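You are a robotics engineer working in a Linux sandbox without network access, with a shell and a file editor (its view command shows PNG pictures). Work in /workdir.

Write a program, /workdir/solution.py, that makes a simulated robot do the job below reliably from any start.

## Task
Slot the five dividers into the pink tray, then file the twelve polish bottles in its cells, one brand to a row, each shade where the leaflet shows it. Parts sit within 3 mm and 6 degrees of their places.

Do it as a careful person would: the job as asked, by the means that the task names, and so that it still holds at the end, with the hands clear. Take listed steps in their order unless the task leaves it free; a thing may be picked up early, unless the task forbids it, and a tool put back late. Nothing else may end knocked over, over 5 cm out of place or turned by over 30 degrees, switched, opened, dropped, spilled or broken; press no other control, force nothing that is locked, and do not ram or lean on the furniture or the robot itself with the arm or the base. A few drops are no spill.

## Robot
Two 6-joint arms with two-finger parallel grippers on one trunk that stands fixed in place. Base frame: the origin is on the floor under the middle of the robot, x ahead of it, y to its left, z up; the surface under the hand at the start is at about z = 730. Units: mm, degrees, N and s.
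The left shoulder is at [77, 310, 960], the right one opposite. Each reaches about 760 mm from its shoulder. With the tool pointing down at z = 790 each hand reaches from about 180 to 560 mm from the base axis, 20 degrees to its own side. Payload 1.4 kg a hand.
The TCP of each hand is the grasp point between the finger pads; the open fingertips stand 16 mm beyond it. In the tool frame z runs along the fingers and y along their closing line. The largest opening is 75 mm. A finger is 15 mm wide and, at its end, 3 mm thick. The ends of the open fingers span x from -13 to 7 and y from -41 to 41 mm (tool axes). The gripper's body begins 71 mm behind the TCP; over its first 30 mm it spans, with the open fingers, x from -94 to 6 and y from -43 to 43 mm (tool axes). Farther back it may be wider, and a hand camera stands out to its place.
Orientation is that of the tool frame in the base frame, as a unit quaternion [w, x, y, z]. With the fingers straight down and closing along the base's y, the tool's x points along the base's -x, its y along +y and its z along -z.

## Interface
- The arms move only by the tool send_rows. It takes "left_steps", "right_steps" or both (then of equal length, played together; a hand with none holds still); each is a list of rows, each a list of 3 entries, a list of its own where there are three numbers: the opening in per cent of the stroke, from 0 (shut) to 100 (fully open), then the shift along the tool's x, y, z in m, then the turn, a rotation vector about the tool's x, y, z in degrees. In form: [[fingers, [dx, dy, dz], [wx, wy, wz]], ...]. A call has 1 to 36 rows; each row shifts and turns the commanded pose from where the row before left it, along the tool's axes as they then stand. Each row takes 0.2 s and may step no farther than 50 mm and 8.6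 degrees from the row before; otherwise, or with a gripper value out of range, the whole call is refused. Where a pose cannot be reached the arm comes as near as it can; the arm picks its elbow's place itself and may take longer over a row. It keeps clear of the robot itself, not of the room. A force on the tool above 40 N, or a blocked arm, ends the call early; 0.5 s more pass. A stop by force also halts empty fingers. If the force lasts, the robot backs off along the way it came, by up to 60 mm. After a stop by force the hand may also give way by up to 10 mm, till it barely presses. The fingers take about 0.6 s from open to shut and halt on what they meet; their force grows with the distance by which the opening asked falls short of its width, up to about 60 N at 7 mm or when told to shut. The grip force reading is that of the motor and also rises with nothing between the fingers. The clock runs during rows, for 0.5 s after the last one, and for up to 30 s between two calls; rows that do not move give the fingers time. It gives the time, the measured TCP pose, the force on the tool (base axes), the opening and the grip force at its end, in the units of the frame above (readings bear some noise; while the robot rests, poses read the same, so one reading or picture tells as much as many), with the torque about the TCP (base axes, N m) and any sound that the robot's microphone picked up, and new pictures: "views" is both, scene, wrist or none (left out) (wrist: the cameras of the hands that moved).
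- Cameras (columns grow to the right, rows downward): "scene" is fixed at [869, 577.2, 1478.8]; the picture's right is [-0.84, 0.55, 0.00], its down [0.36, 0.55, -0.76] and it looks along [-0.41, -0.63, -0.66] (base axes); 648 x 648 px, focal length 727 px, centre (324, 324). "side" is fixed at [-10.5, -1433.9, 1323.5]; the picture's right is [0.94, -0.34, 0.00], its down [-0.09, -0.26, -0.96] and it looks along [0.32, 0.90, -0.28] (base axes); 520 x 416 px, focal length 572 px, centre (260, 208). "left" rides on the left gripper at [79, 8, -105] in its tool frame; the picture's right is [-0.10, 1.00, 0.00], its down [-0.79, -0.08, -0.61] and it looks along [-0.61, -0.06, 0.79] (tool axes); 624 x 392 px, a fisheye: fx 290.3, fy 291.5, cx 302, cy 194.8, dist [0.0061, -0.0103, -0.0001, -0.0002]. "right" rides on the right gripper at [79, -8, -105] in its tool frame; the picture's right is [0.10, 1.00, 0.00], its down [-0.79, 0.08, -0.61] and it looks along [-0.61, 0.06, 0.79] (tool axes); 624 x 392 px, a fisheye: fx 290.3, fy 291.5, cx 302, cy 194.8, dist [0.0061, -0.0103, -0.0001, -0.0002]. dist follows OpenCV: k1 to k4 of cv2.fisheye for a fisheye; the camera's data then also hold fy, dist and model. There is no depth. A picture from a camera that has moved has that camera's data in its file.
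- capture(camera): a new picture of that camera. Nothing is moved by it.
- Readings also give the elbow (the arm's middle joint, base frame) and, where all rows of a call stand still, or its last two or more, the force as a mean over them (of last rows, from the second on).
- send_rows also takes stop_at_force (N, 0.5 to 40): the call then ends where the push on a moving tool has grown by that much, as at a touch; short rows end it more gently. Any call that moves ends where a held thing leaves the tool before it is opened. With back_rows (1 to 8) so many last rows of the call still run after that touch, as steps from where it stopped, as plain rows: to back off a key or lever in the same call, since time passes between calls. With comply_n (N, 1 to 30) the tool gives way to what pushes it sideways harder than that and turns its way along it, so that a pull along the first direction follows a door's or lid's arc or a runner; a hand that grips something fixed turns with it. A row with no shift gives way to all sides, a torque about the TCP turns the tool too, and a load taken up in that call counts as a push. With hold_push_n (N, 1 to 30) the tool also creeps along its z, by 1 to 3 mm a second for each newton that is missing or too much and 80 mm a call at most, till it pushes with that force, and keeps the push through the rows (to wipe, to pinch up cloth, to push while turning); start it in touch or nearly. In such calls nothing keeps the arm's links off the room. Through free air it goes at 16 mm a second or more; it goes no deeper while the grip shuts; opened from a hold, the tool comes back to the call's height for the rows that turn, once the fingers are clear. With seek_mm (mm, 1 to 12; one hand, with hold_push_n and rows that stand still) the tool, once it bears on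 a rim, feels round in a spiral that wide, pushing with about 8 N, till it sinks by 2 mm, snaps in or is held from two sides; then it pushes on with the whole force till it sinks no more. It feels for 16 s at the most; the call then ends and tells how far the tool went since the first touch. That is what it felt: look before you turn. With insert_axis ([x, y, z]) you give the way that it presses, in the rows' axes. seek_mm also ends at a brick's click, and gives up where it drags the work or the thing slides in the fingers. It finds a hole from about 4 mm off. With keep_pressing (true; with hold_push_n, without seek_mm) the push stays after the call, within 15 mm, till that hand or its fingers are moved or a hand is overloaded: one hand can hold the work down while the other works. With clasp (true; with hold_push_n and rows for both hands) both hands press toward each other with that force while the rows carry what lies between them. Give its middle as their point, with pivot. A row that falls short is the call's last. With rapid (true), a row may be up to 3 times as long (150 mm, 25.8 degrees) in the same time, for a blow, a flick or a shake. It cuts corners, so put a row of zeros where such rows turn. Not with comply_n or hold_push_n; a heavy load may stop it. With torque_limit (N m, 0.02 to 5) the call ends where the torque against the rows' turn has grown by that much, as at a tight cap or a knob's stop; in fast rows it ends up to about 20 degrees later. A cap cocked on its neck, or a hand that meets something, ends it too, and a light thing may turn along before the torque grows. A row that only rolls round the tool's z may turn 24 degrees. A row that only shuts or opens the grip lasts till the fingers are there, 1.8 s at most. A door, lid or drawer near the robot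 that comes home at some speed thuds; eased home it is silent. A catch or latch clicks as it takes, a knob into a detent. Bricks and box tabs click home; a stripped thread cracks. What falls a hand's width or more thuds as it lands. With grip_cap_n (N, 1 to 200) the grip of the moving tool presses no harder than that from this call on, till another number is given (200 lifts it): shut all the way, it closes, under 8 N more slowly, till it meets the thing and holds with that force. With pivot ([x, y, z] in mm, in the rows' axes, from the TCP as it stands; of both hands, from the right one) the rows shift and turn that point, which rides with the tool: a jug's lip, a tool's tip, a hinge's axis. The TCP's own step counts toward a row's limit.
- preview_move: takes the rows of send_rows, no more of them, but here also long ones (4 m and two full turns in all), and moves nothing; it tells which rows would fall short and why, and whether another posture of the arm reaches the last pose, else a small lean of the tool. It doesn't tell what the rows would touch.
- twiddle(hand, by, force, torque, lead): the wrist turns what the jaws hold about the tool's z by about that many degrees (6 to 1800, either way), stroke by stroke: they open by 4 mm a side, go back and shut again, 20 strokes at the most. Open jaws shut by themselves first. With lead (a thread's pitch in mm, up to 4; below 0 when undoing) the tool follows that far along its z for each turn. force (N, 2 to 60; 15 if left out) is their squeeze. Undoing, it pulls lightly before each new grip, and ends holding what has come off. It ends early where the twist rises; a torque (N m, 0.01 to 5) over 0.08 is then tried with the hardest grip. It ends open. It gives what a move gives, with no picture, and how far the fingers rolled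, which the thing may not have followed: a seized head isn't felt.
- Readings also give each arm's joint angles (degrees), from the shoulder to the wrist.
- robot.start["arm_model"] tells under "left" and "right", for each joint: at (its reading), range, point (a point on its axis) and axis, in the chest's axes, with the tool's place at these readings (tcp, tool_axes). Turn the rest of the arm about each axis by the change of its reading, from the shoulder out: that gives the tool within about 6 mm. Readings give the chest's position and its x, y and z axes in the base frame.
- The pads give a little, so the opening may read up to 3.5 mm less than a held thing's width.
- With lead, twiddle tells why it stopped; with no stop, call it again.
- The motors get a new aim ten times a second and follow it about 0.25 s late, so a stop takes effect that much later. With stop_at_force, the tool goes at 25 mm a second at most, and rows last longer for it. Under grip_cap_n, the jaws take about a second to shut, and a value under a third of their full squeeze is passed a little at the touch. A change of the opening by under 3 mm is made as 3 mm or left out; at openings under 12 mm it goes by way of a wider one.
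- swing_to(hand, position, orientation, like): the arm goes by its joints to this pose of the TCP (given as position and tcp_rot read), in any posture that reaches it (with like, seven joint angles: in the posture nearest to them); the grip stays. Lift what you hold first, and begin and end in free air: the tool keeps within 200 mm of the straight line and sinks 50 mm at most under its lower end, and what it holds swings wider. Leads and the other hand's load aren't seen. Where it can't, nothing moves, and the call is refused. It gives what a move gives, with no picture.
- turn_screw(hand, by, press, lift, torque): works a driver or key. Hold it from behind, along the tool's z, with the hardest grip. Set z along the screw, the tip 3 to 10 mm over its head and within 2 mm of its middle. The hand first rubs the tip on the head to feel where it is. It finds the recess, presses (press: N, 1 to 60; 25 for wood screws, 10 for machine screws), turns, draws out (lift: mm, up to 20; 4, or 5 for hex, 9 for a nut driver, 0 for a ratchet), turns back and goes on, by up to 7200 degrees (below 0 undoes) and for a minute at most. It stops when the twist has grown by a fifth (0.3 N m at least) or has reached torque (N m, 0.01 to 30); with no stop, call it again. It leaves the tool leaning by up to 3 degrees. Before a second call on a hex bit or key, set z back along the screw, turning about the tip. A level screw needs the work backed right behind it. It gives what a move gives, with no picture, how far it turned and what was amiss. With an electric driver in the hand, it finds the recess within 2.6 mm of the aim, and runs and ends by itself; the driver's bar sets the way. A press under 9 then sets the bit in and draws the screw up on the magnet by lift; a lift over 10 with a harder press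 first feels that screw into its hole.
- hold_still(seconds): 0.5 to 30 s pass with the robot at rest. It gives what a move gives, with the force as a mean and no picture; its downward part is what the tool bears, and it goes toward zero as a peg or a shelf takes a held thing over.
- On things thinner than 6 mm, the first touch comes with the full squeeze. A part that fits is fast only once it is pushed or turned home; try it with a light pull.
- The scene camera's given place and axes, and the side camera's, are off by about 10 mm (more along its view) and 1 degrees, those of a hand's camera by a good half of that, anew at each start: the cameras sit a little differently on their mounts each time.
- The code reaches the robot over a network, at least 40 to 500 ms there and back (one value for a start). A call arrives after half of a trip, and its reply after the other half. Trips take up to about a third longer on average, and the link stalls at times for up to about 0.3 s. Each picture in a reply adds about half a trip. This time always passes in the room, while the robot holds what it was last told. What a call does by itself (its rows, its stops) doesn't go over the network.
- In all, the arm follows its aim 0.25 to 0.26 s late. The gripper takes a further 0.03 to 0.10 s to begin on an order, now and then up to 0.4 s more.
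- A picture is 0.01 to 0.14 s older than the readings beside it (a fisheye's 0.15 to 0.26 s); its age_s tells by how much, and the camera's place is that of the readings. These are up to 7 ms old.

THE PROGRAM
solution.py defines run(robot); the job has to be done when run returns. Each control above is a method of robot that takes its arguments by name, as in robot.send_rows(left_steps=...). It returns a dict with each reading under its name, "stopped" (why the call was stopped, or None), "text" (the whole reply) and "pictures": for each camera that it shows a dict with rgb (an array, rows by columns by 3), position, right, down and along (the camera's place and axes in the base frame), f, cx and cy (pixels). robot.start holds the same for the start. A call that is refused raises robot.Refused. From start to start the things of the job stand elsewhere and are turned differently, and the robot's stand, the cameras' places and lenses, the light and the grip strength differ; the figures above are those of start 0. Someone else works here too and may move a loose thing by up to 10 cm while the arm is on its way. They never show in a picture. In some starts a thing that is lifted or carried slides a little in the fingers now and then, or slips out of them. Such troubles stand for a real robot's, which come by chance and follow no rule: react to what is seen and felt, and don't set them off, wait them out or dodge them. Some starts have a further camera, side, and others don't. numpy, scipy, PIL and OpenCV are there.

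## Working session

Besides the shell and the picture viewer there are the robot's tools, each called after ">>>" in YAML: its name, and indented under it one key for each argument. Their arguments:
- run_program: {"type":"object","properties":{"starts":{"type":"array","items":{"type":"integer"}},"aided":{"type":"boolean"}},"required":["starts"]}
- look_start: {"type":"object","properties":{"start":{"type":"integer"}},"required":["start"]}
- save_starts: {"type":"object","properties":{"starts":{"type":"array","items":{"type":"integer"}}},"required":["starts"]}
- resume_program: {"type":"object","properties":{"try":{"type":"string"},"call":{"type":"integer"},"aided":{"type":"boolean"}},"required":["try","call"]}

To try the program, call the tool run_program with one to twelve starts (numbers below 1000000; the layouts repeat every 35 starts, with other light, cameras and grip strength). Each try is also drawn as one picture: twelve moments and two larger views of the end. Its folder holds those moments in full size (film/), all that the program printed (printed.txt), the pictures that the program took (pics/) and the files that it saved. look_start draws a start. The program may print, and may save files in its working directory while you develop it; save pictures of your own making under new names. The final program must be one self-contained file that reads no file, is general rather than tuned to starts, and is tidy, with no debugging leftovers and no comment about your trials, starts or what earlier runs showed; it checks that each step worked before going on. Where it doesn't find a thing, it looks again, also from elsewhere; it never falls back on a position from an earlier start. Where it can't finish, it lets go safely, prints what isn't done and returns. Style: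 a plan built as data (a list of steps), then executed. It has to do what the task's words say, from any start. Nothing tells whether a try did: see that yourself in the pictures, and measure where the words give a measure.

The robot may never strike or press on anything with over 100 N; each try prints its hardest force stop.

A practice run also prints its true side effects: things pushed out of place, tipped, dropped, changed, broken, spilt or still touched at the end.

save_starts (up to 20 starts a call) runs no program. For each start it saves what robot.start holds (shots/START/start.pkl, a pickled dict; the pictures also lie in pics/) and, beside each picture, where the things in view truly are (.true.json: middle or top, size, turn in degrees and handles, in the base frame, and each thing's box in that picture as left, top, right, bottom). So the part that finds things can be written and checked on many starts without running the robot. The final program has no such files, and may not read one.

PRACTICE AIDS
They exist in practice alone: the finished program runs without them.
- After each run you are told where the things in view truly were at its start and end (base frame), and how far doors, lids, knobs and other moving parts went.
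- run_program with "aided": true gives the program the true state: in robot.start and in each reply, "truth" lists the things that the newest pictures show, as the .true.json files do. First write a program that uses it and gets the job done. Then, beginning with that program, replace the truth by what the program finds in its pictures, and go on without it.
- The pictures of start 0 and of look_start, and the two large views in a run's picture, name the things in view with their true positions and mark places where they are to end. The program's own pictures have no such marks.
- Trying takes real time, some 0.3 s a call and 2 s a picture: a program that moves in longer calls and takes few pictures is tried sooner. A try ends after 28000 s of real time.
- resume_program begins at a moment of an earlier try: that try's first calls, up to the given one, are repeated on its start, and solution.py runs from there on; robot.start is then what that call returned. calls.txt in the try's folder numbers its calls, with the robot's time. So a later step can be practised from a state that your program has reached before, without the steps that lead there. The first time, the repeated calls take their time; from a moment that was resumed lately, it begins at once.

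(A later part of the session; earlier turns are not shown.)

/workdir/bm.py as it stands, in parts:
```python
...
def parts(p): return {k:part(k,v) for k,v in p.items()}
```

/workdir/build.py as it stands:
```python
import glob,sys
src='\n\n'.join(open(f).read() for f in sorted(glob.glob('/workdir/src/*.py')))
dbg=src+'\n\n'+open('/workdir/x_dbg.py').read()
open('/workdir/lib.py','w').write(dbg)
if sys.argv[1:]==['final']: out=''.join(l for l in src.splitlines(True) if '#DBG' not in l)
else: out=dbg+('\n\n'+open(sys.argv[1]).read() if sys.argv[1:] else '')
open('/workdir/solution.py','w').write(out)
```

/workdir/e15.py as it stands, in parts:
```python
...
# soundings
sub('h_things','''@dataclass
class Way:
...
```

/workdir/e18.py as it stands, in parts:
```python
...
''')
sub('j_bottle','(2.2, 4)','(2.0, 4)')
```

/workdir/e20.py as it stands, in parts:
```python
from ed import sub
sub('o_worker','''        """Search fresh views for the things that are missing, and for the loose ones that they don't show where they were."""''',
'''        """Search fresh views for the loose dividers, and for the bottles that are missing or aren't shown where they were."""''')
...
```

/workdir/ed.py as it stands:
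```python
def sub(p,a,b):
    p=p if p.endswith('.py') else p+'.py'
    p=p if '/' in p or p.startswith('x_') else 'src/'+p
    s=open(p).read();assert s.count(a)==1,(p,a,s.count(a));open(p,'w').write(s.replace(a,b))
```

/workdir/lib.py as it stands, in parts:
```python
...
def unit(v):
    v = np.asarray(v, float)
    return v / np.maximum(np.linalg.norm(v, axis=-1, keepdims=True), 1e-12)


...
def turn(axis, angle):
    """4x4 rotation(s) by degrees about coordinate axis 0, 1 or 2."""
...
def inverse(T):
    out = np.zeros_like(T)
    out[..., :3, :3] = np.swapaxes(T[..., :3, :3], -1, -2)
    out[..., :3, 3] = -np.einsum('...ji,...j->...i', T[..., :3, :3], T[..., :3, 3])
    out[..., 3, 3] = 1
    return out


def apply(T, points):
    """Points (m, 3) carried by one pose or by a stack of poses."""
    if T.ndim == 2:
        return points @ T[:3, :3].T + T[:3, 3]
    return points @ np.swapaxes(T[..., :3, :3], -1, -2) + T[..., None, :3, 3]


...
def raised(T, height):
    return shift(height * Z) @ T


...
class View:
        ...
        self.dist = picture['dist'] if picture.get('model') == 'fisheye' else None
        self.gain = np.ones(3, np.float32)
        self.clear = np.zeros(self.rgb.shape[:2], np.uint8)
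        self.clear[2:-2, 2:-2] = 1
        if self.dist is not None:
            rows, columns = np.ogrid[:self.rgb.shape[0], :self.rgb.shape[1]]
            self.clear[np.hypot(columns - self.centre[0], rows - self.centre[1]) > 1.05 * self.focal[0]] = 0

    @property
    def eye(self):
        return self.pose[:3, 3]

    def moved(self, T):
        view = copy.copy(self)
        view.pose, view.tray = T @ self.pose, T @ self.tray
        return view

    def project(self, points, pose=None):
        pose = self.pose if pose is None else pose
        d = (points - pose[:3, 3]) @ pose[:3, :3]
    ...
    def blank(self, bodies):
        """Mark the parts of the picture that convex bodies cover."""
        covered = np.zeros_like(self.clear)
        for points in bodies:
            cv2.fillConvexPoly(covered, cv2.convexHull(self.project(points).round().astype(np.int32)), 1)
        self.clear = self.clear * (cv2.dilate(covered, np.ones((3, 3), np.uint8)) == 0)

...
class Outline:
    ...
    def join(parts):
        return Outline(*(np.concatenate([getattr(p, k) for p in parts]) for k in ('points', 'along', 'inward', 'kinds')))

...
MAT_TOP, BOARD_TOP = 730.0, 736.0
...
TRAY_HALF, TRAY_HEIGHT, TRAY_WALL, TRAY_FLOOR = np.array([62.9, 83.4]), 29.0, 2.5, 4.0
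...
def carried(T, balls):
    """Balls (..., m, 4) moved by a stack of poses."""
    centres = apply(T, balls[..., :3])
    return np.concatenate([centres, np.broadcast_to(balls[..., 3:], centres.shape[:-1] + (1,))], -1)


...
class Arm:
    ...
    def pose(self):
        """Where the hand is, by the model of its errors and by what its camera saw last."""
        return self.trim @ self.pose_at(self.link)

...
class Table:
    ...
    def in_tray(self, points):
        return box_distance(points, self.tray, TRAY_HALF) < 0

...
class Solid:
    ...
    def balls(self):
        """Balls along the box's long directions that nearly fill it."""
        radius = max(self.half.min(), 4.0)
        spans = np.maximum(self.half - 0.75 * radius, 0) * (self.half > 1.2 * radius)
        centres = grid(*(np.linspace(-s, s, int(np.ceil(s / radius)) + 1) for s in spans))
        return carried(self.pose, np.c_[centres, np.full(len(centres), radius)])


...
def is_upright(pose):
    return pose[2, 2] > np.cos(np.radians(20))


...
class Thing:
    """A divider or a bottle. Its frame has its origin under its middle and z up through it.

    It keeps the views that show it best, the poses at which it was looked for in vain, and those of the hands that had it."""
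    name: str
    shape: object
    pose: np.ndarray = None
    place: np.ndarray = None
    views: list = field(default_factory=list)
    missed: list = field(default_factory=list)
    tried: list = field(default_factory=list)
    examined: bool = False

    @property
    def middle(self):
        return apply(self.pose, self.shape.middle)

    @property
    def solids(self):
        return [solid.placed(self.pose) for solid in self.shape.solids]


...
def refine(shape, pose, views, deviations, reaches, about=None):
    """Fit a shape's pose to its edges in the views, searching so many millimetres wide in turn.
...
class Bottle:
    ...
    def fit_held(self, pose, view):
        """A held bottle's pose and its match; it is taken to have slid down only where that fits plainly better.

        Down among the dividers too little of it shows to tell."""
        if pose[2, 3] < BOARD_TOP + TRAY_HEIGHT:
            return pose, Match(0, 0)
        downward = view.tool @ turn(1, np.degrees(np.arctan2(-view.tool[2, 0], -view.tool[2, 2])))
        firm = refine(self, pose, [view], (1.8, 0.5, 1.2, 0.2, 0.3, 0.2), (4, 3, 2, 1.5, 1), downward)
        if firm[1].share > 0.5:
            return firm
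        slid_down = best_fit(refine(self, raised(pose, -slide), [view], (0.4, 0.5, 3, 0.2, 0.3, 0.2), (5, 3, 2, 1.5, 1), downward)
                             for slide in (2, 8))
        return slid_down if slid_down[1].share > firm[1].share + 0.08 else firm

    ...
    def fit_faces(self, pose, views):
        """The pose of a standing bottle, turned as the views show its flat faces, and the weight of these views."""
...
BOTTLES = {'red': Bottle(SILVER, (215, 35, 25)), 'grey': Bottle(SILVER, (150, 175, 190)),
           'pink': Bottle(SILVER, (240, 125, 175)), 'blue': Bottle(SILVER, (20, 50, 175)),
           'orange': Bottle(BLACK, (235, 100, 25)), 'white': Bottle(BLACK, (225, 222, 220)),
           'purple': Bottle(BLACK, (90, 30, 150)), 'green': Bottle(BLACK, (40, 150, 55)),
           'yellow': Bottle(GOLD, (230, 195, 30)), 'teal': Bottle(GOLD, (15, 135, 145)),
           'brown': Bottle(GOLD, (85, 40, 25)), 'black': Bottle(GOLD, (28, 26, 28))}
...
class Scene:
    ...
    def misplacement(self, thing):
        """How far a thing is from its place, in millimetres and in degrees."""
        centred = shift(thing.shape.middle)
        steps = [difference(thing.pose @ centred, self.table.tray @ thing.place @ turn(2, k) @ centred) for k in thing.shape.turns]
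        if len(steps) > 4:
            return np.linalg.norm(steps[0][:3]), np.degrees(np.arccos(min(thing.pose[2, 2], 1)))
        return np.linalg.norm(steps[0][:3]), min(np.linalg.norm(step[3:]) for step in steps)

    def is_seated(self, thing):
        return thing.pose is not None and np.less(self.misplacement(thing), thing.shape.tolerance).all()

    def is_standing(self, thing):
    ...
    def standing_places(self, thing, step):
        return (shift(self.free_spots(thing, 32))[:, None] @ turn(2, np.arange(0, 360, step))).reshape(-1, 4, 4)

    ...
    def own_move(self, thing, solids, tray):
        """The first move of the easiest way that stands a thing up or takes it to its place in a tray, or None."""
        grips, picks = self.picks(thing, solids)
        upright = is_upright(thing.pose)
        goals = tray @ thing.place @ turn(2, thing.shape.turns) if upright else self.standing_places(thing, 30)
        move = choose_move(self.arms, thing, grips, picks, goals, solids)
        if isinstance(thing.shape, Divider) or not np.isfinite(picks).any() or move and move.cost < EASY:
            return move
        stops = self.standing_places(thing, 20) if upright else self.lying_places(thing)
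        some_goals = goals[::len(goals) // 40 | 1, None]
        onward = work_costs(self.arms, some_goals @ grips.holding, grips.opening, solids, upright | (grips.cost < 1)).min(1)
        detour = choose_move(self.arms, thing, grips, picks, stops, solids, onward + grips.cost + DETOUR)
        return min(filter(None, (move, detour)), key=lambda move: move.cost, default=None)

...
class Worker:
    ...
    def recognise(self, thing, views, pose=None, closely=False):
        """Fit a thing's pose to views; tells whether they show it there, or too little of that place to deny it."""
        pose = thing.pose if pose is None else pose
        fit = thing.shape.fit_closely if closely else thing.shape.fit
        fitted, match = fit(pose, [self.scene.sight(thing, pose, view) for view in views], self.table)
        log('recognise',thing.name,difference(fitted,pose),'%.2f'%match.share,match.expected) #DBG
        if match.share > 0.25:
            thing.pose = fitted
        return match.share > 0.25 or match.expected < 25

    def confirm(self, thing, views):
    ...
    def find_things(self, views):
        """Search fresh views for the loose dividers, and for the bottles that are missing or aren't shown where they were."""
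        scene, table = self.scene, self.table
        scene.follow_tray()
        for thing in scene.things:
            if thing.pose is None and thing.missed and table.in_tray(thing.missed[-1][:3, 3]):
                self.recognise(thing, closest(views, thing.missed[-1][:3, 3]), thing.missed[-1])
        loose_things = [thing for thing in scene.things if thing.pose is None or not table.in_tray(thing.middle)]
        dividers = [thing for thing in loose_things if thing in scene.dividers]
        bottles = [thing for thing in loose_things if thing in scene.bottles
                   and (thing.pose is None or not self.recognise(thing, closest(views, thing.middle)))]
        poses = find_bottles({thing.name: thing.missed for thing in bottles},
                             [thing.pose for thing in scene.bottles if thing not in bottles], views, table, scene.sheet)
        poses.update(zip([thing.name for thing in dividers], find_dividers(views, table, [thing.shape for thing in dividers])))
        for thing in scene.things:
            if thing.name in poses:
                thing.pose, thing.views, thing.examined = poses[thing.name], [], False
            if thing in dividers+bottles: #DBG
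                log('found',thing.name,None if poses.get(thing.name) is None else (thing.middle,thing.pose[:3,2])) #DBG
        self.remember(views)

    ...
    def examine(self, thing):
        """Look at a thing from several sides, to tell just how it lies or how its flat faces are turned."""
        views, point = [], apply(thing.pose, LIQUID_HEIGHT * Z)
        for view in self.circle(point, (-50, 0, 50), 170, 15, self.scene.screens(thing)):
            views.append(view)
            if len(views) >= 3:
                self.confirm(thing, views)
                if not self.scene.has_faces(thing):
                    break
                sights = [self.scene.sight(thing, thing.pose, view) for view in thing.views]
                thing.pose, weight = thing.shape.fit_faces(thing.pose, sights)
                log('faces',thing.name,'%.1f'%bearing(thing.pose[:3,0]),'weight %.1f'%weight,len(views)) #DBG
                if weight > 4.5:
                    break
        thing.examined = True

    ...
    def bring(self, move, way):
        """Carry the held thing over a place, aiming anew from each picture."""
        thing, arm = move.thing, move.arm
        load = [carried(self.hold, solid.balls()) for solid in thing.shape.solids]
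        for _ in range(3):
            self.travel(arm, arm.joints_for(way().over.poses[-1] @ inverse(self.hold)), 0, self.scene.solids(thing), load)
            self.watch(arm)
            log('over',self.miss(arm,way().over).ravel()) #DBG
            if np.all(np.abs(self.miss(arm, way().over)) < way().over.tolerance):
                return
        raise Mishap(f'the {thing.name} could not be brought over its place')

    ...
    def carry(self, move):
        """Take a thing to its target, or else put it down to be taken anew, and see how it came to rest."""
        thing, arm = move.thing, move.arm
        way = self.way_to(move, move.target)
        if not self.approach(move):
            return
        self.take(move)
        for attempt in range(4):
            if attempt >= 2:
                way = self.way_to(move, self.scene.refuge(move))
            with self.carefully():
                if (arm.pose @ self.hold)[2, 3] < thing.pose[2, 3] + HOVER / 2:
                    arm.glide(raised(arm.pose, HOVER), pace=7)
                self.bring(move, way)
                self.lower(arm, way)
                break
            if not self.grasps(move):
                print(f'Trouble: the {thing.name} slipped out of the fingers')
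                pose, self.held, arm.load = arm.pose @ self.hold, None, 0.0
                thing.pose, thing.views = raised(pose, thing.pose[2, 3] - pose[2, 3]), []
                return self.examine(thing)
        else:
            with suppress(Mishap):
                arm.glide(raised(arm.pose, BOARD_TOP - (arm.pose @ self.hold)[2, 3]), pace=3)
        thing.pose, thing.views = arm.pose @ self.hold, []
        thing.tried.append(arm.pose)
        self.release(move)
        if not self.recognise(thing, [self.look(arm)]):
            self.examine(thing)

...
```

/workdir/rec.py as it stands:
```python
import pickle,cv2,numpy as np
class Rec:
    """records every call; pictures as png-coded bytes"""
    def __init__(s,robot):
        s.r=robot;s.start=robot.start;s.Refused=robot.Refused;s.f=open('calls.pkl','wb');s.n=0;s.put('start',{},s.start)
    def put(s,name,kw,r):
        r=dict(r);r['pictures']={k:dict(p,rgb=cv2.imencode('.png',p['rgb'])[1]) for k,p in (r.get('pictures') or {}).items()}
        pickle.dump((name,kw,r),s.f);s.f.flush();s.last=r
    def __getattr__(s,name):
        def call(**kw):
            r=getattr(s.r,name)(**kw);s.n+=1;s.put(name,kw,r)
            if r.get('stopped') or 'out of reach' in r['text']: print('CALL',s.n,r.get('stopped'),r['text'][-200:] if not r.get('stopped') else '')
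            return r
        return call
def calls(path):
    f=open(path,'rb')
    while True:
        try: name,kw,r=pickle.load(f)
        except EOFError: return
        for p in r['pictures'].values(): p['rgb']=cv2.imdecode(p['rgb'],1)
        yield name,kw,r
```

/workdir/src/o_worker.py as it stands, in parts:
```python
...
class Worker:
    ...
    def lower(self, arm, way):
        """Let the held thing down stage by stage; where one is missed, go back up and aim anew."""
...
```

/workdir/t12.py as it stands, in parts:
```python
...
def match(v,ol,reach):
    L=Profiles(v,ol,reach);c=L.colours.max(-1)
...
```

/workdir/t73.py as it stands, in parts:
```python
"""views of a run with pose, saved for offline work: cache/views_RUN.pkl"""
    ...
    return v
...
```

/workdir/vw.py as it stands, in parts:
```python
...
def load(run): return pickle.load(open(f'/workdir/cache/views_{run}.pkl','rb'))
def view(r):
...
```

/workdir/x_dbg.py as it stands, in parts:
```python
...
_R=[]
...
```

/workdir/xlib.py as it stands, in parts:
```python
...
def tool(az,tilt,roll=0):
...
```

```bash
cd /workdir; export OMP_NUM_THREADS=1 OPENBLAS_NUM_THREADS=1; cat > t135.py <<'E'
"""truth of things near a point over calls: RUN a b x y [radius]"""
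import sys,pickle,numpy as np
H=pickle.load(open('cache/truth_%s.pkl'%sys.argv[1],'rb'));a,b=map(int,sys.argv[2:4]);p=np.array(sys.argv[4:6],float);r=float(sys.argv[6]) if len(sys.argv)>6 else 20;last=None
for n,T in H:
    if a<=n<=b:
        s=' | '.join('%s y%d t%d'%([int(c) for c in t['centre']],t['yaw'],t['tilt']) for t in T if 'bottle' in t['name'] and np.linalg.norm(np.array(t['centre'][:2])-p)<r)
        if s and s!=last: print(n,s);last=s
E
python3 t135.py 033_start367 190 260 475 57; python3 t135.py 033_start367 190 260 444 -49;  echo; python3 t135.py 033_start367 338 380 403 -90; python3 t135.py 033_start370 120 140 390 -99 60; ./lg 033_start370 118 150 | grep -v " look "| cut -c1-170; ./lg 033_start367 207 209
```

```text
190 [475, 57, 776] y48 t0
204 [477, 56, 776] y49 t0
205 [476, 56, 810] y49 t1
206 [443, -49, 832] y92 t2
208 [445, -51, 805] y92 t3
210 [446, -51, 835] y92 t2
211 [443, -47, 834] y92 t2
213 [444, -49, 780] y92 t2
215 [445, -50, 780] y92 t0
228 [446, -50, 780] y92 t0
229 [447, -49, 780] y96 t0
245 [447, -49, 815] y96 t0
246 [446, -45, 837] y96 t0
248 [444, -45, 780] y96 t0
250 [443, -46, 834] y96 t0
251 [444, -49, 780] y96 t0

345 [402, -86, 816] y118 t1
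347 [402, -91, 782] y118 t0
349 [403, -92, 818] y118 t0
350 [397, -86, 815] y119 t2
352 [404, -89, 782] y119 t0
354 [406, -91, 820] y119 t0
369 [400, -91, 839] y134 t0
371 [403, -91, 782] y134 t0
373 [404, -91, 836] y134 t1
374 [402, -90, 783] y134 t1
376 [403, -90, 782] y134 t0
131 [391, -90, 808] y-130 t87
133 [392, -93, 758] y-130 t87
135 [390, -99, 752] y162 t91
136 [390, -99, 752] y66 t91
121 recognise grey [-1 2.7 1.4 -0.3 1.5 -1.5] 0.41 304
121 MOVE grey left 13.4 grip [-7.8 0 23.5] [0.9 0 0.5] to [362 -64.4 751.5] [0.5 -0.9 0]
125 recognise grey [7.1 0.6 -2.1 -0.3 2.1 0] 0.39 85
125 MOVE grey left 14.1 grip [-6.9 0 22.2] [0.8 0 0.6] to [362 -64.4 751.5] [0.5 -0.9 0]
127 recognise grey [2.7 1.2 0 0 0 0] 0.34 77
128 take grey miss [-1.2 0.7 -0.6 0.1 -0.3 -0.3] q [17.9 58.4 75.8 11.2 107.1 20.8]
129 width 30.6/33.0
132 held [3.9 -0.9 1 0 0 0] 0.32 55 w 30.6
132 over [3.4 0.5 -3.3 3.4 0.6 -3.3]
134 held [0 0 0 0 0 0] 0.00 0 w 30.6
134 down 1 [0.6 -0.2 1 0.7 -0.3 1] felt [0.8 0 0.1]
137 recognise grey [-4.8 -2.1 0.1 0.7 0.3 0] 0.34 80
144 recognise grey [1.1 4.6 0 0 0 -0.2] 0.42 326
144 MOVE grey right 2.7 grip [-7.8 0 72.5] [0.9 0 -0.5] to [356 -219 736] [0 0 1]
148 recognise grey [-1.8 1.9 0 0 0 0] 0.43 103
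149 take grey miss [-0.4 0.5 -0.1 -0.2 -0.1 0.1] q [20.8 42.4 100.1 41.8 59.2 -102.6]
150 width 17.4/18.0
207 look left b0.73 t0.65 trim [0.5 0.5 -0.4 0 0.2 -0.1] tray [58.7 -4.4 -0.1]
207 held [-0.2 0.1 -0.8 0 0 0] 0.57 81 w 17.3
207 over [-0.8 -1.3 -2.8 -0.6 -1.3 -2.8]
209 look left b0.72 t0.60 trim [0.2 0.6 0.4 -0.1 0 0] tray [58.9 -4.8 -0.2]
209 held [0 0 0 0 0 0] 0.00 0 w 17.3
209 down 1 [1.4 -3.7 24.2 1.1 -3.3 24.2] felt [0.3 -4 21.2]
```

```bash
cd /workdir; cat src/m_space.py; cat t106.py; ls cache | grep views | tr '\n' ' '
```

```text
# ---------------------------------------------------------------- planning

SAFE_LOW, SAFE_HIGH = JOINT_LOW + [3, 3, 26, 3, 3, 3], JOINT_HIGH - 3
HOVER = 36.0
TRAVEL_ROOM, CRUISING_HEIGHT = 14.0, 850.0
SIGHT = unit([-0.38, 0, 1])


def strain(q):
    """Cost of joint angles near their limits, infinite beyond them."""
    slack = np.minimum(q - SAFE_LOW, SAFE_HIGH - q)
    cost = (np.exp(-np.maximum(slack, 0) / [6, 6, 16, 6, 6, 6]) * [2, 2, 7, 2, 2, 2]).sum(-1)
    return np.where(slack.min(-1) < 0, np.inf, cost)


def room(arm, q, width, solids, load=()):
    """Least distance of an arm at joint angles q (n, 6), with balls that it carries, from the solids and its stand."""
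    frames = links(arm.side, q)
    balls = np.concatenate([*(carried(frames[k], balls) for k, balls in LINK_BALLS.items()),
                            *(carried(frames[-1], balls) for balls in (hand_balls(arm.side, width), *load))], 1)
    return np.minimum(clearance(balls, STAND), clearance(carried(arm.pose_at(q) @ inverse(frames[-1]), balls), solids))


def route(arm, goal, width, solids, load=()):
    """Joint angles at which to set the fingers and to pass through on a free way to the goal, and the goal, or None.

    An empty hand keeps above the bottles if it can."""
    ends, free = np.array([arm.link, goal]), {}
    end_points, end_room = forward(arm.side, ends)[:, :3, 3], room(arm, ends, np.array([arm.opening, width]), solids, load)

    def is_free(a, b, width, wanted):
        key = (a.tobytes(), b.tobytes(), width, wanted)
        if key not in free:
            q = np.linspace(a, b, int(np.abs(b - a).max() / 1.5) + 2)
            apart = np.linalg.norm(forward(arm.side, q)[:, None, :3, 3] - end_points, axis=-1)
            needed = np.minimum((end_room - 2 + wanted / 140 * apart).min(1), wanted)
            free[key] = all((room(arm, q[k::3], width, solids, load) >= needed[k::3]).all() for k in range(min(3, len(q))))
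        return free[key]

    def detours(q):
        pose = forward(arm.side, q)
        inward = -heading(bearing(pose[:3, 3] - shoulder(arm.side)))
        up, back = grid([0, 25, 55, 90, 140], [0, 25, 60, 120]).T[:, 1:, None]
        joints = backward(arm.side, shift(up * Z + back * inward) @ pose)
        return [q, *joints[np.isfinite(strain(joints))]]

    ways = [(ends[0], a, b, ends[1]) for a in detours(ends[0]) for b in detours(ends[1])]
    points = forward(arm.side, np.array(ways))[..., :3, 3] + arm.errors.usual
    legs = np.linalg.norm(np.diff(points, axis=1), axis=-1)
    too_low = np.maximum(CRUISING_HEIGHT - points[:, 1:3, 2], 0).sum(1) * np.clip(legs[:, 1] / 30 - 1, 0, 4)
    for wanted, k in itertools.product((TRAVEL_ROOM, 8, 3), np.argsort(legs.sum(1) + too_low * (not load))):
        start, a, b, end = ways[k]
        if is_free(start, a, arm.opening, wanted) and is_free(b, end, width, wanted) and is_free(a, b, width, wanted):
            return [a, b, end]
    return None


def rest_joints(arm):
    outward = -45 * arm.side
    return backward(arm.side, hand_pose(shoulder(arm.side) + 290 * heading(outward) + 20 * Z, outward))


def vantage(arm, point, azimuth, distance, tilt, solids, screens=()):
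    """Joint angles near the wishes at which the hand's camera sees a point past the screens, or None."""
    swing, lean, farther, roll = grid(np.arange(-90, 91, 15), np.arange(-20, 61, 10), [0, 40, 80, 140], np.arange(-60, 61, 30)).T
    poses = hand_pose(0 * X, azimuth + swing, lean) @ nudged(np.eye(4), roll[:, None] * np.r_[0, 0, 0, SIGHT])
    eyes = point - (distance + farther)[:, None] * (poses[:, :3, :3] @ SIGHT)
    q = arm.joints_for(shift(eyes - poses[:, :3, :3] @ arm.mount[:3, 3]) @ poses)
    cost = strain(q) + np.abs(swing) / 20 + np.abs(lean - tilt) / 12 + farther / 30 + np.abs(roll) / 40
    share = np.linspace(0.15, 0.9, 12)[:, None]
    beams = np.concatenate([point + share * (eyes[:, None] - point), np.broadcast_to(22 * (1 - share), (len(q), 12, 1))], -1)
    cost += np.clip(-clearance(beams, screens), 0, 15) / 3
    order = np.argsort(cost)[:np.isfinite(cost).sum()]
    for first in range(0, len(order), 100):
        batch = q[order[first:first + 100]]
        free = batch[room(arm, batch, STROKE, solids) > TRAVEL_ROOM]
        if len(free):
            return free[0]
    return None


@dataclass
class Move:
    """How a thing gets somewhere: by which arm, in which grip, and to which pose."""
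    thing: Thing
    arm: Arm
    grip: Grips
    target: np.ndarray
    cost: float

    def sweep(self):
        """Balls that fill the hand where it takes the thing and where it leaves it, and the thing there."""
        tools = np.array([self.thing.pose @ self.grip.taking, self.target @ self.grip.holding])
        hand = carried(np.concatenate([tools, raised(tools, HOVER)]), hand_balls(self.arm.side, self.grip.opening))
        return np.vstack([*hand, *(solid.placed(self.target).balls() for solid in self.thing.shape.solids)])


def reach_costs(arms, tools, wanted):
    """Rough cost, for each arm, of reaching tool poses; only the wanted ones are examined."""
    wanted = np.broadcast_to(wanted, (len(arms),) + tools.shape[:-2])
    costs = np.full(wanted.shape, np.inf)
    for arm, cost, chosen in zip(arms, costs, wanted):
        cost[chosen] = strain(arm.joints_for(tools[chosen], 0))
    return costs


def work_costs(arms, tools, openings, solids, wanted):
    """Cost, for each arm, of working at tool poses among the solids, and of hovering over them."""
    wanted, openings = np.broadcast_to(wanted, (len(arms),) + tools.shape[:-2]), np.broadcast_to(openings, tools.shape[:-2])
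    costs = np.full((len(arms), openings.size), np.inf)
    tools, openings = tools.reshape(-1, 4, 4), openings.ravel()
    for arm, cost, chosen in zip(arms, costs, wanted):
        chosen = np.flatnonzero(chosen)
        for batch in np.array_split(chosen, len(chosen) // 300 + 1):
            cost[batch] = 0
            for height in (0, HOVER):
                if len(batch):
                    q = arm.joints_for(raised(tools[batch], height))
                    cost[batch] += strain(q) / 2
                    q, batch = q[np.isfinite(cost[batch])], batch[np.isfinite(cost[batch])]
                if len(batch):
                    least = room(arm, q, openings[batch], solids)
                    cost[batch] += np.where(least < 1.5, np.inf, 8 * np.exp(-np.abs(least) / 4))
                    batch = batch[np.isfinite(cost[batch])]
    return costs.reshape(wanted.shape)


def choose_move(arms, thing, grips, picks, targets, solids, onward=None):
    """The easiest move to one of the targets, or None.

    picks is the cost of taking the thing by each arm in each grip, onward that of finishing from the target."""
    ends = [picks] if onward is None else [picks, onward]
    wanted = np.isfinite(ends).any(0)[:, None]

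    def totals(costs):
        return sum((end[:, None] + costs).min((0, 2)) for end in ends)

    rough = np.concatenate([totals(reach_costs(arms, batch[:, None] @ grips.holding, wanted))
                            for batch in np.array_split(targets, len(targets) // 100 + 1)])
    order = np.argsort(rough)[:np.isfinite(rough).sum()]
    for batch in np.array_split(order, len(order) // 16 + 1)[:12] if len(order) else ():
        costs = work_costs(arms, targets[batch, None] @ grips.holding, grips.opening, solids, wanted)
        best = totals(costs).argmin()
        if np.isfinite(totals(costs)[best]):
            arm, grip = np.unravel_index((picks + costs[:, best]).argmin(), picks.shape)
            return Move(thing, arms[arm], grips[grip], targets[batch[best]], totals(costs)[best])
    return None
"""per carry: truth of the held thing in the (camera-placed) tool frame relative to the planned hold"""
import sys
from vw import *
np.set_printoptions(precision=1,suppress=True,linewidth=220)
for run in sys.argv[1:]:
    A=load(run);H=dict(pickle.load(open(f'cache/truth_{run}.pkl','rb')))
    T0=[t for t in H[min(H)] if 'divider' in t['name']];o=np.array(min(t['centre'] for t in T0 if t['name']=='long divider'))
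    M=A[0]['board']@inverse(shift([o[0]+125,o[1]-85,BOARD_TOP]));last=None;line=''
    print(run)
    for r in A:
        if r['held']!=last and line: print(line);line=''
        if r['held'] and r['held']!='black':
            sh=BOTTLES.get(r['held']) or (LONG if 'long' in r['held'] else SHORT)
            if r['held']!=last: h0=r['hold'];line='%4d %-16s'%(r['n'],r['held'])
            p=r['tool']@h0;c=apply(p,sh.middle)
            t=min([t for t in H[r['n']] if 'centre' in t],key=lambda t:np.linalg.norm(apply(M,np.array(t['centre'],float))-c));e=apply(M,np.array(t['centre'],float))-c
            if len(line)<150: line+=' (%.0f,%.0f,%.0f|%d)'%(*e,t['tilt']-np.degrees(np.arccos(p[2,2])))
        last=r['held']
    print(line)
views_024_start0.pkl views_024_start17.pkl views_024_start26.pkl views_024_start4.pkl views_024_start5.pkl views_024_start8.pkl views_026_start0.pkl views_026_start1.pkl views_026_start12.pkl views_026_start19.pkl views_026_start5.pkl views_026_start8.pkl views_027_start0.pkl views_027_start29.pkl views_028_start365.pkl views_028_start368.pkl views_028_start372.pkl views_028_start374.pkl views_028_start378.pkl views_028_start381.pkl views_030_start354.pkl views_030_start355.pkl views_030_start381.pkl views_032_start367.pkl 
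```

```bash
cd /workdir; export OMP_NUM_THREADS=1 OPENBLAS_NUM_THREADS=1; python3 t135.py 033_start367 338 346 490 166;  python3 t135.py 033_start367 521 537 404 -47; (python3 t73.py 033_start367 > o1.txt 2>&1 & python3 t73.py 033_start370 > o2.txt 2>&1; wait); cat o1.txt o2.txt; python3 t106.py 033_start367; for r in 028 030 031 032; do python3 ev.py $r; done
```

```text
338 [490, 166, 778] y106 t0
343 [490, 166, 778] y106 t1
344 [488, 167, 796] y107 t1
521 [402, -48, 782] y12 t0
524 [402, -49, 803] y11 t1
525 [401, -50, 821] y101 t1
527 [405, -44, 782] y101 t0
529 [405, -45, 821] y101 t0
530 [402, -46, 821] y101 t0
532 [403, -46, 834] y101 t1
534 [404, -46, 782] y101 t0
536 [404, -47, 782] y101 t0
033_start367 182
033_start370 143
033_start367
  36 long divider 1   (1,0,-2|-1) (-1,0,-1|-1)
  50 long divider 2   (-1,-1,1|0) (-1,-0,1|0)
  67 short divider 1  (-3,1,1|0) (-2,2,1|0)
  82 short divider 2  (-0,2,-0|0) (0,3,-1|0)
  97 short divider 3  (-1,2,1|0) (-1,3,0|0)
 130 white            (-1,-0,0|0) (-1,-0,1|0)
 165 white            (-1,2,1|0) (-1,-0,0|0)
 186 red              (-1,0,1|0) (-1,-0,1|0)
 207 grey             (-1,-2,2|1) (-1,-1,1|2) (-2,-1,2|1) (-1,-2,1|1)
 247 grey             (-1,-1,-0|0) (-1,-2,0|0) (-2,-3,0|0)
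 271 pink             (-1,1,0|0) (-1,1,0|0)
 291 blue             (-0,-0,-0|0) (0,-1,-1|0) (0,-1,-0|0)
 309 orange           (0,-0,-0|0) (1,1,-1|0) (1,2,-1|0) (2,2,-1|0)
 330 white            (-2,-0,1|0) (0,-2,0|0) (-0,-1,0|0)
 346 purple           (-1,3,-19|0) (-1,2,-19|0) (-2,3,-19|1) (-2,2,-19|0) (-2,1,-20|0) (-1,1,-19|0) (-3,-1,-19|0)
 370 purple           (-2,-0,0|0) (-1,-1,1|0) (-1,0,1|0)
 386 green            (-2,-1,1|0) (-1,-0,1|0) (-1,0,2|0) (-2,-0,1|0)
 412 yellow           (0,0,1|0) (1,1,1|0)
 433 teal             (-1,3,0|0) (-0,4,0|0)
 455 brown            (3,2,-1|0) (2,2,-1|0)
 526 white            (-0,-0,-15|0) (-1,-1,-16|0) (-1,-1,-16|0) (-2,-1,-16|0) (-1,-0,-16|0)

028_start365 5d 11b yaw 0: 0.3/1 1.3/-1 1.6/-1 1.0/-1 0.7 1.3 2.0 1.2 2.7/1 2.1/1 1.3/0
028_start368 5d 11b yaw -0: OUT OUT OUT OUT OUT OUT OUT OUT OUT OUT OUT
028_start372 5d 11b yaw 1: 2.0/-1 0.6/0 0.8/0 0.5/0 0.9 1.1 1.8 2.2 1.2/0 0.8/-1 1.6/-1
028_start374 5d 11b yaw 1: 1.2/-1 1.8/0 2.4/-1 0.3/2 1.5 0.5 0.7 1.8 0.8/1 1.5/0 1.9/-2
028_start378 5d 11b yaw 1: 1.1/-1 0.2/-2 1.0/0 1.7/-3 1.6 1.5 0.3 0.4 0.7/0 0.6/-1 1.0/1
028_start381 6d 11b yaw -32: OUT OUT OUT OUT OUT OUT OUT OUT OUT OUT OUT
030_start352 5d 11b yaw 0: 0.5/0 1.8/0 1.1/-2 2.1/0 1.1 1.5 1.5 0.5 1.1/0 0.5/0 1.1/-1
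030_start353 5d 11b yaw 0: 1.6/2 1.6/-1 1.4/-0 0.7/-1 2.2 0.7 1.4 0.6 1.6/-0 1.6/1 0.5/-0
030_start354 5d 11b yaw 1: 2.2/1 2.0/-1 1.7/-1 1.0/0 0.7 1.8 1.4 0.3 0.4/1 1.7/-3 0.9/1
030_start355 5d 12b yaw 1: 1.2/-1 1.7/-1 3.6/-1T7 4.3/-1T7 OUT OUT OUT OUT OUT OUT OUT OUT
030_start368 5d 11b yaw -39: OUT OUT OUT OUT OUT OUT OUT OUT OUT OUT OUT
030_start381 5d 11b yaw 0: 0.4/-4 1.2/1 1.7/0 1.3/-1 0.4 0.7 0.9 1.9 0.7/1 1.2/-1 1.2/1
031_start355 5d 11b yaw 0: 0.9/1 1.4/0 0.8/0 0.5/3 0.5 0.5 1.8 0.7 1.4/1 0.8/-1 0.8/0
031_start357 5d 11b yaw 2: 1.4/-1 0.4/-1 1.4/-1 1.1/-0 2.0 1.5 2.9 2.3 0.6/-0 1.9/-1 1.7/3
031_start359 5d 11b yaw -1: 1.4/1 1.1/-0 1.0/1 1.6/-2 0.5 0.7 1.5 0.8 1.0/-1 0.5/-3 1.4/-0
031_start360 5d 11b yaw -1: 0.9/0 0.9/-1 2.3/3 0.9/-2 0.3 0.5 1.2 0.2 0.9/0 1.6/-1 1.3/2
031_start361 5d 11b yaw -0: 1.2/-2 1.6/0 1.6/0 1.3/1 0.1 0.3 1.1 1.1 1.1/-1 0.8/-2 0.6/-1
031_start368 5d 11b yaw 0: 1.6/-1 1.5/-2 1.5/-1 2.1/3 0.6 0.8 0.8 0.8 1.6/0 1.5/0 0.8/0
032_start362 5d 11b yaw -0: 0.8/0 1.2/3 0.5/0 2.3/1 0.1 0.9 1.6 0.2 1.7/0 0.9/-1 0.7/0
032_start363 5d 11b yaw -1: 1.1/-0 0.5/-1 1.7/-0 2.7/-1 2.0 0.7 1.3 0.7 1.0/2 1.0/-0 1.6/-1
032_start364 5d 11b yaw 0: 0.6/0 0.8/1 1.6/-1 1.6/0 0.8 0.8 0.6 1.7 0.8/2 0.6/-2 0.8/-1
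032_start366 5d 11b yaw 0: 1.6/1 0.6/2 0.5/-0 0.5/1 1.4 0.4 1.3 1.9 0.5/-0 1.7/1 1.1/1
032_start367 5d 11b yaw -39: OUT OUT OUT OUT OUT OUT OUT OUT OUT OUT OUT
032_start369 5d 11b yaw 1: 0.8/-2 0.8/-2 1.3/-1 1.0/-1 0.4 1.6 1.4 0.3 1.3/0 1.4/1 2.3/-1
```

```bash
cd /workdir; export OMP_NUM_THREADS=1 OPENBLAS_NUM_THREADS=1; cat > t136.py <<'E'
"""held-bottle fits with several slide guesses against the truth"""
import sys,os
from vw import *
np.set_printoptions(precision=2,suppress=True,linewidth=220)
rows=[]
for run in sys.argv[1:]:
    A=load(run)
    for r in A:
        if r['held'] in BOTTLES and 'watch' in r['by']:
            sh=BOTTLES[r['held']];v=view(r);pose=v.tool@r['hold']
            if pose[2,3]<BOARD_TOP+TRAY_HEIGHT: continue
            middle=apply(pose,sh.middle)
            near=[(n,p) for n,p in r['things'].items() if n in BOTTLES and n!=r['held'] and p is not None and 0<(apply(p,BOTTLES[n].middle)-v.eye)@unit(middle-v.eye)<np.linalg.norm(middle-v.eye)]
            v.blank(apply(p,part) for n,p in near for kind,part in BOTTLES[n].brand.parts.items() if kind!='glass')
            down=v.tool@turn(1,np.degrees(np.arctan2(-v.tool[2,0],-v.tool[2,2])))
            firm=refine(sh,pose,[v],(1.8,0.5,1.2,0.2,0.3,0.2),(4,3,2,1.5,1),down)
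            F=[refine(sh,raised(pose,-s),[v],(0.4,0.5,3,0.2,0.3,0.2),(5,3,2,1.5,1),down) for s in (2,8,14,20)]
            rows.append((run,r['n'],r['held'],firm[1].share,[f[1].share for f in F],[pose[2,3]-f[0][2,3] for f in F],is_upright(pose)))
print(len(rows))
for run,n,name,f,S,D,up in rows:
    if max(S)>f+0.02 and (f<.5 or max(S)>f+.08): print(run,n,name,'up' if up else 'lying','%.2f'%f,np.array(S),np.array(D).round())
print(np.percentile([max(r[4][2:])-r[3] for r in rows],[50,90,95,99]))
E
python3 t136.py 027_start0 027_start29 028_start365 028_start368 028_start372 028_start374 028_start378 028_start381 030_start354 030_start355 030_start381 033_start367 033_start370
```

```text
192
027_start29 273 yellow lying 0.43 [0.45 0.16 0.07 0.07] [-1.  5. 11. 21.]
027_start29 470 white up 0.41 [0.46 0.25 0.15 0.14] [ 1.  6. 14. 20.]
028_start365 311 brown up 0.45 [0.49 0.34 0.26 0.15] [-1.  5. 11. 20.]
028_start374 498 black up 0.40 [0.44 0.32 0.16 0.1 ] [-0.  3. 12. 20.]
030_start354 238 yellow lying 0.11 [0.37 0.29 0.31 0.09] [ 6.  6. 10. 17.]
030_start354 372 white up 0.49 [0.53 0.37 0.19 0.19] [-1.  3. 14. 22.]
030_start354 489 black up 0.39 [0.42 0.29 0.25 0.15] [-0.  8.  9. 21.]
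033_start367 346 purple up 0.33 [0.32 0.35 0.64 0.61] [ 3. 11. 20. 20.]
033_start367 351 purple up 0.33 [0.31 0.3  0.3  0.53] [ 2.  9. 15. 23.]
033_start367 356 purple up 0.25 [0.24 0.35 0.38 0.69] [ 5. 14. 18. 23.]
033_start367 358 purple up 0.49 [0.7  0.69 0.68 0.47] [ 9.  9.  9. 15.]
033_start367 526 white up 0.34 [0.35 0.37 0.44 0.47] [ 6.  9. 16. 16.]
033_start367 531 white up 0.33 [0.38 0.52 0.53 0.51] [ 7. 14. 14. 15.]
[-0.36 -0.22 -0.15  0.21]
```

```bash
cd /workdir; export OMP_NUM_THREADS=1 OPENBLAS_NUM_THREADS=1; cat > e21.py <<'E'
from ed import sub
sub('j_bottle','for slide in (2, 8))','for slide in (2, 8, 14, 20))')
sub('h_things','''    examined: bool = False
''','''    examined: bool = False
    faces_seen: bool = False
''')
sub('h_things','''    It keeps the views that show it best, the poses at which it was looked for in vain, and those of the hands that had it."""''',
'''    It keeps the views that show it best, the poses at which it was looked for in vain, and those of the hands that had it.
    How a bottle's flat faces are turned can be seen only outside the tray; a fall or a knock makes that unknown again."""''')
sub('n_scene','''        return thing.pose is not None and np.less(self.misplacement(thing), thing.shape.tolerance).all()
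''','''        return thing.pose is not None and self.is_turn_known(thing) and np.less(self.misplacement(thing), thing.shape.tolerance).all()

    def is_turn_known(self, thing):
        return thing.faces_seen or thing not in self.bottles or len(thing.shape.turns) > 4
''')
sub('n_scene','''        goals = tray @ thing.place @ turn(2, thing.shape.turns) if upright else self.standing_places(thing, 30)
''','''        ready = upright and self.is_turn_known(thing)
        goals = tray @ thing.place @ turn(2, thing.shape.turns) if ready else self.standing_places(thing, 30)
''')
sub('o_worker','''        if match.share > 0.25:
            thing.pose = fitted
''','''        if match.share > 0.25:
            thing.pose = fitted
            thing.faces_seen &= np.linalg.norm((fitted - pose)[:3, 3]) < (3.5 if self.table.in_tray(thing.middle) else 8)
''')
sub('o_worker','''                thing.pose, thing.views, thing.examined = poses[thing.name], [], False
''','''                thing.restart(poses[thing.name])
''')
sub('h_things','''    @property
    def middle(self):
        return apply(self.pose, self.shape.middle)
''','''    def restart(self, pose):
        """Take the thing to be near a pose, and forget what was seen of it."""
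        self.pose, self.views, self.examined, self.faces_seen = pose, [], False, False

    @property
    def middle(self):
        return apply(self.pose, self.shape.middle)
''')
sub('o_worker','''                thing.pose, thing.views = raised(pose, thing.pose[2, 3] - pose[2, 3]), []
''','''                thing.restart(raised(pose, thing.pose[2, 3] - pose[2, 3]))
''')
sub('o_worker','''                thing.pose, weight = thing.shape.fit_faces(thing.pose, sights)
''','''                thing.pose, weight = thing.shape.fit_faces(thing.pose, sights)
                thing.faces_seen = weight > 1
''')
sub('o_worker','''        """Carry the held thing over a place, aiming anew from each picture."""
        thing, arm = move.thing, move.arm
        load = [carried(self.hold, solid.balls()) for solid in thing.shape.solids]
''','''        """Carry the held thing over a place, with room for it to have slid down, aiming anew from each picture."""
        thing, arm = move.thing, move.arm
        holds = [inverse(arm.pose) @ raised(arm.pose @ self.hold, -slide) for slide in (0, 12)]
        load = [carried(hold, solid.balls()) for hold in holds for solid in thing.shape.solids]
''')
E
python3 e21.py; python3 build.py; grep -h " faces " runs/03[0-3]_*/log.txt | python3 -c "
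import sys,collections
last={};out=[]
L=[l.split() for l in sys.stdin]
for a,b in zip(L,L[1:]+[None]):
    if b is None or b[2]!=a[2] or int(b[-1])<=int(a[-1]): out.append((float(a[5]),int(a[-1])))
out.sort();print(len(out),out[:25]);print(collections.Counter(o[1] for o in out))"
```

```text
180 [(2.6, 6), (3.3, 6), (3.4, 6), (4.5, 3), (4.6, 3), (4.7, 3), (4.8, 5), (4.9, 6), (5.0, 3), (5.1, 3), (5.1, 3), (5.1, 3), (5.1, 5), (5.3, 3), (5.4, 3), (5.5, 3), (5.5, 3), (5.5, 4), (5.6, 3), (5.7, 3), (6.0, 3), (6.0, 3), (6.0, 3), (6.0, 3), (6.1, 3)]
Counter({3: 171, 6: 4, 4: 3, 5: 2})
```

```bash
cd /workdir; sed -i 's/thing.faces_seen = weight > 1$/thing.faces_seen = weight > 2.5/' src/o_worker.py; python3 build.py; grep -n faces_seen src/*.py
```

```text
src/h_things.py:78:    faces_seen: bool = False
src/h_things.py:82:        self.pose, self.views, self.examined, self.faces_seen = pose, [], False, False
src/n_scene.py:87:        return thing.faces_seen or thing not in self.bottles or len(thing.shape.turns) > 4
src/o_worker.py:93:            thing.faces_seen &= np.linalg.norm((fitted - pose)[:3, 3]) < (3.5 if self.table.in_tray(thing.middle) else 8)
src/o_worker.py:154:                thing.faces_seen = weight > 2.5
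```

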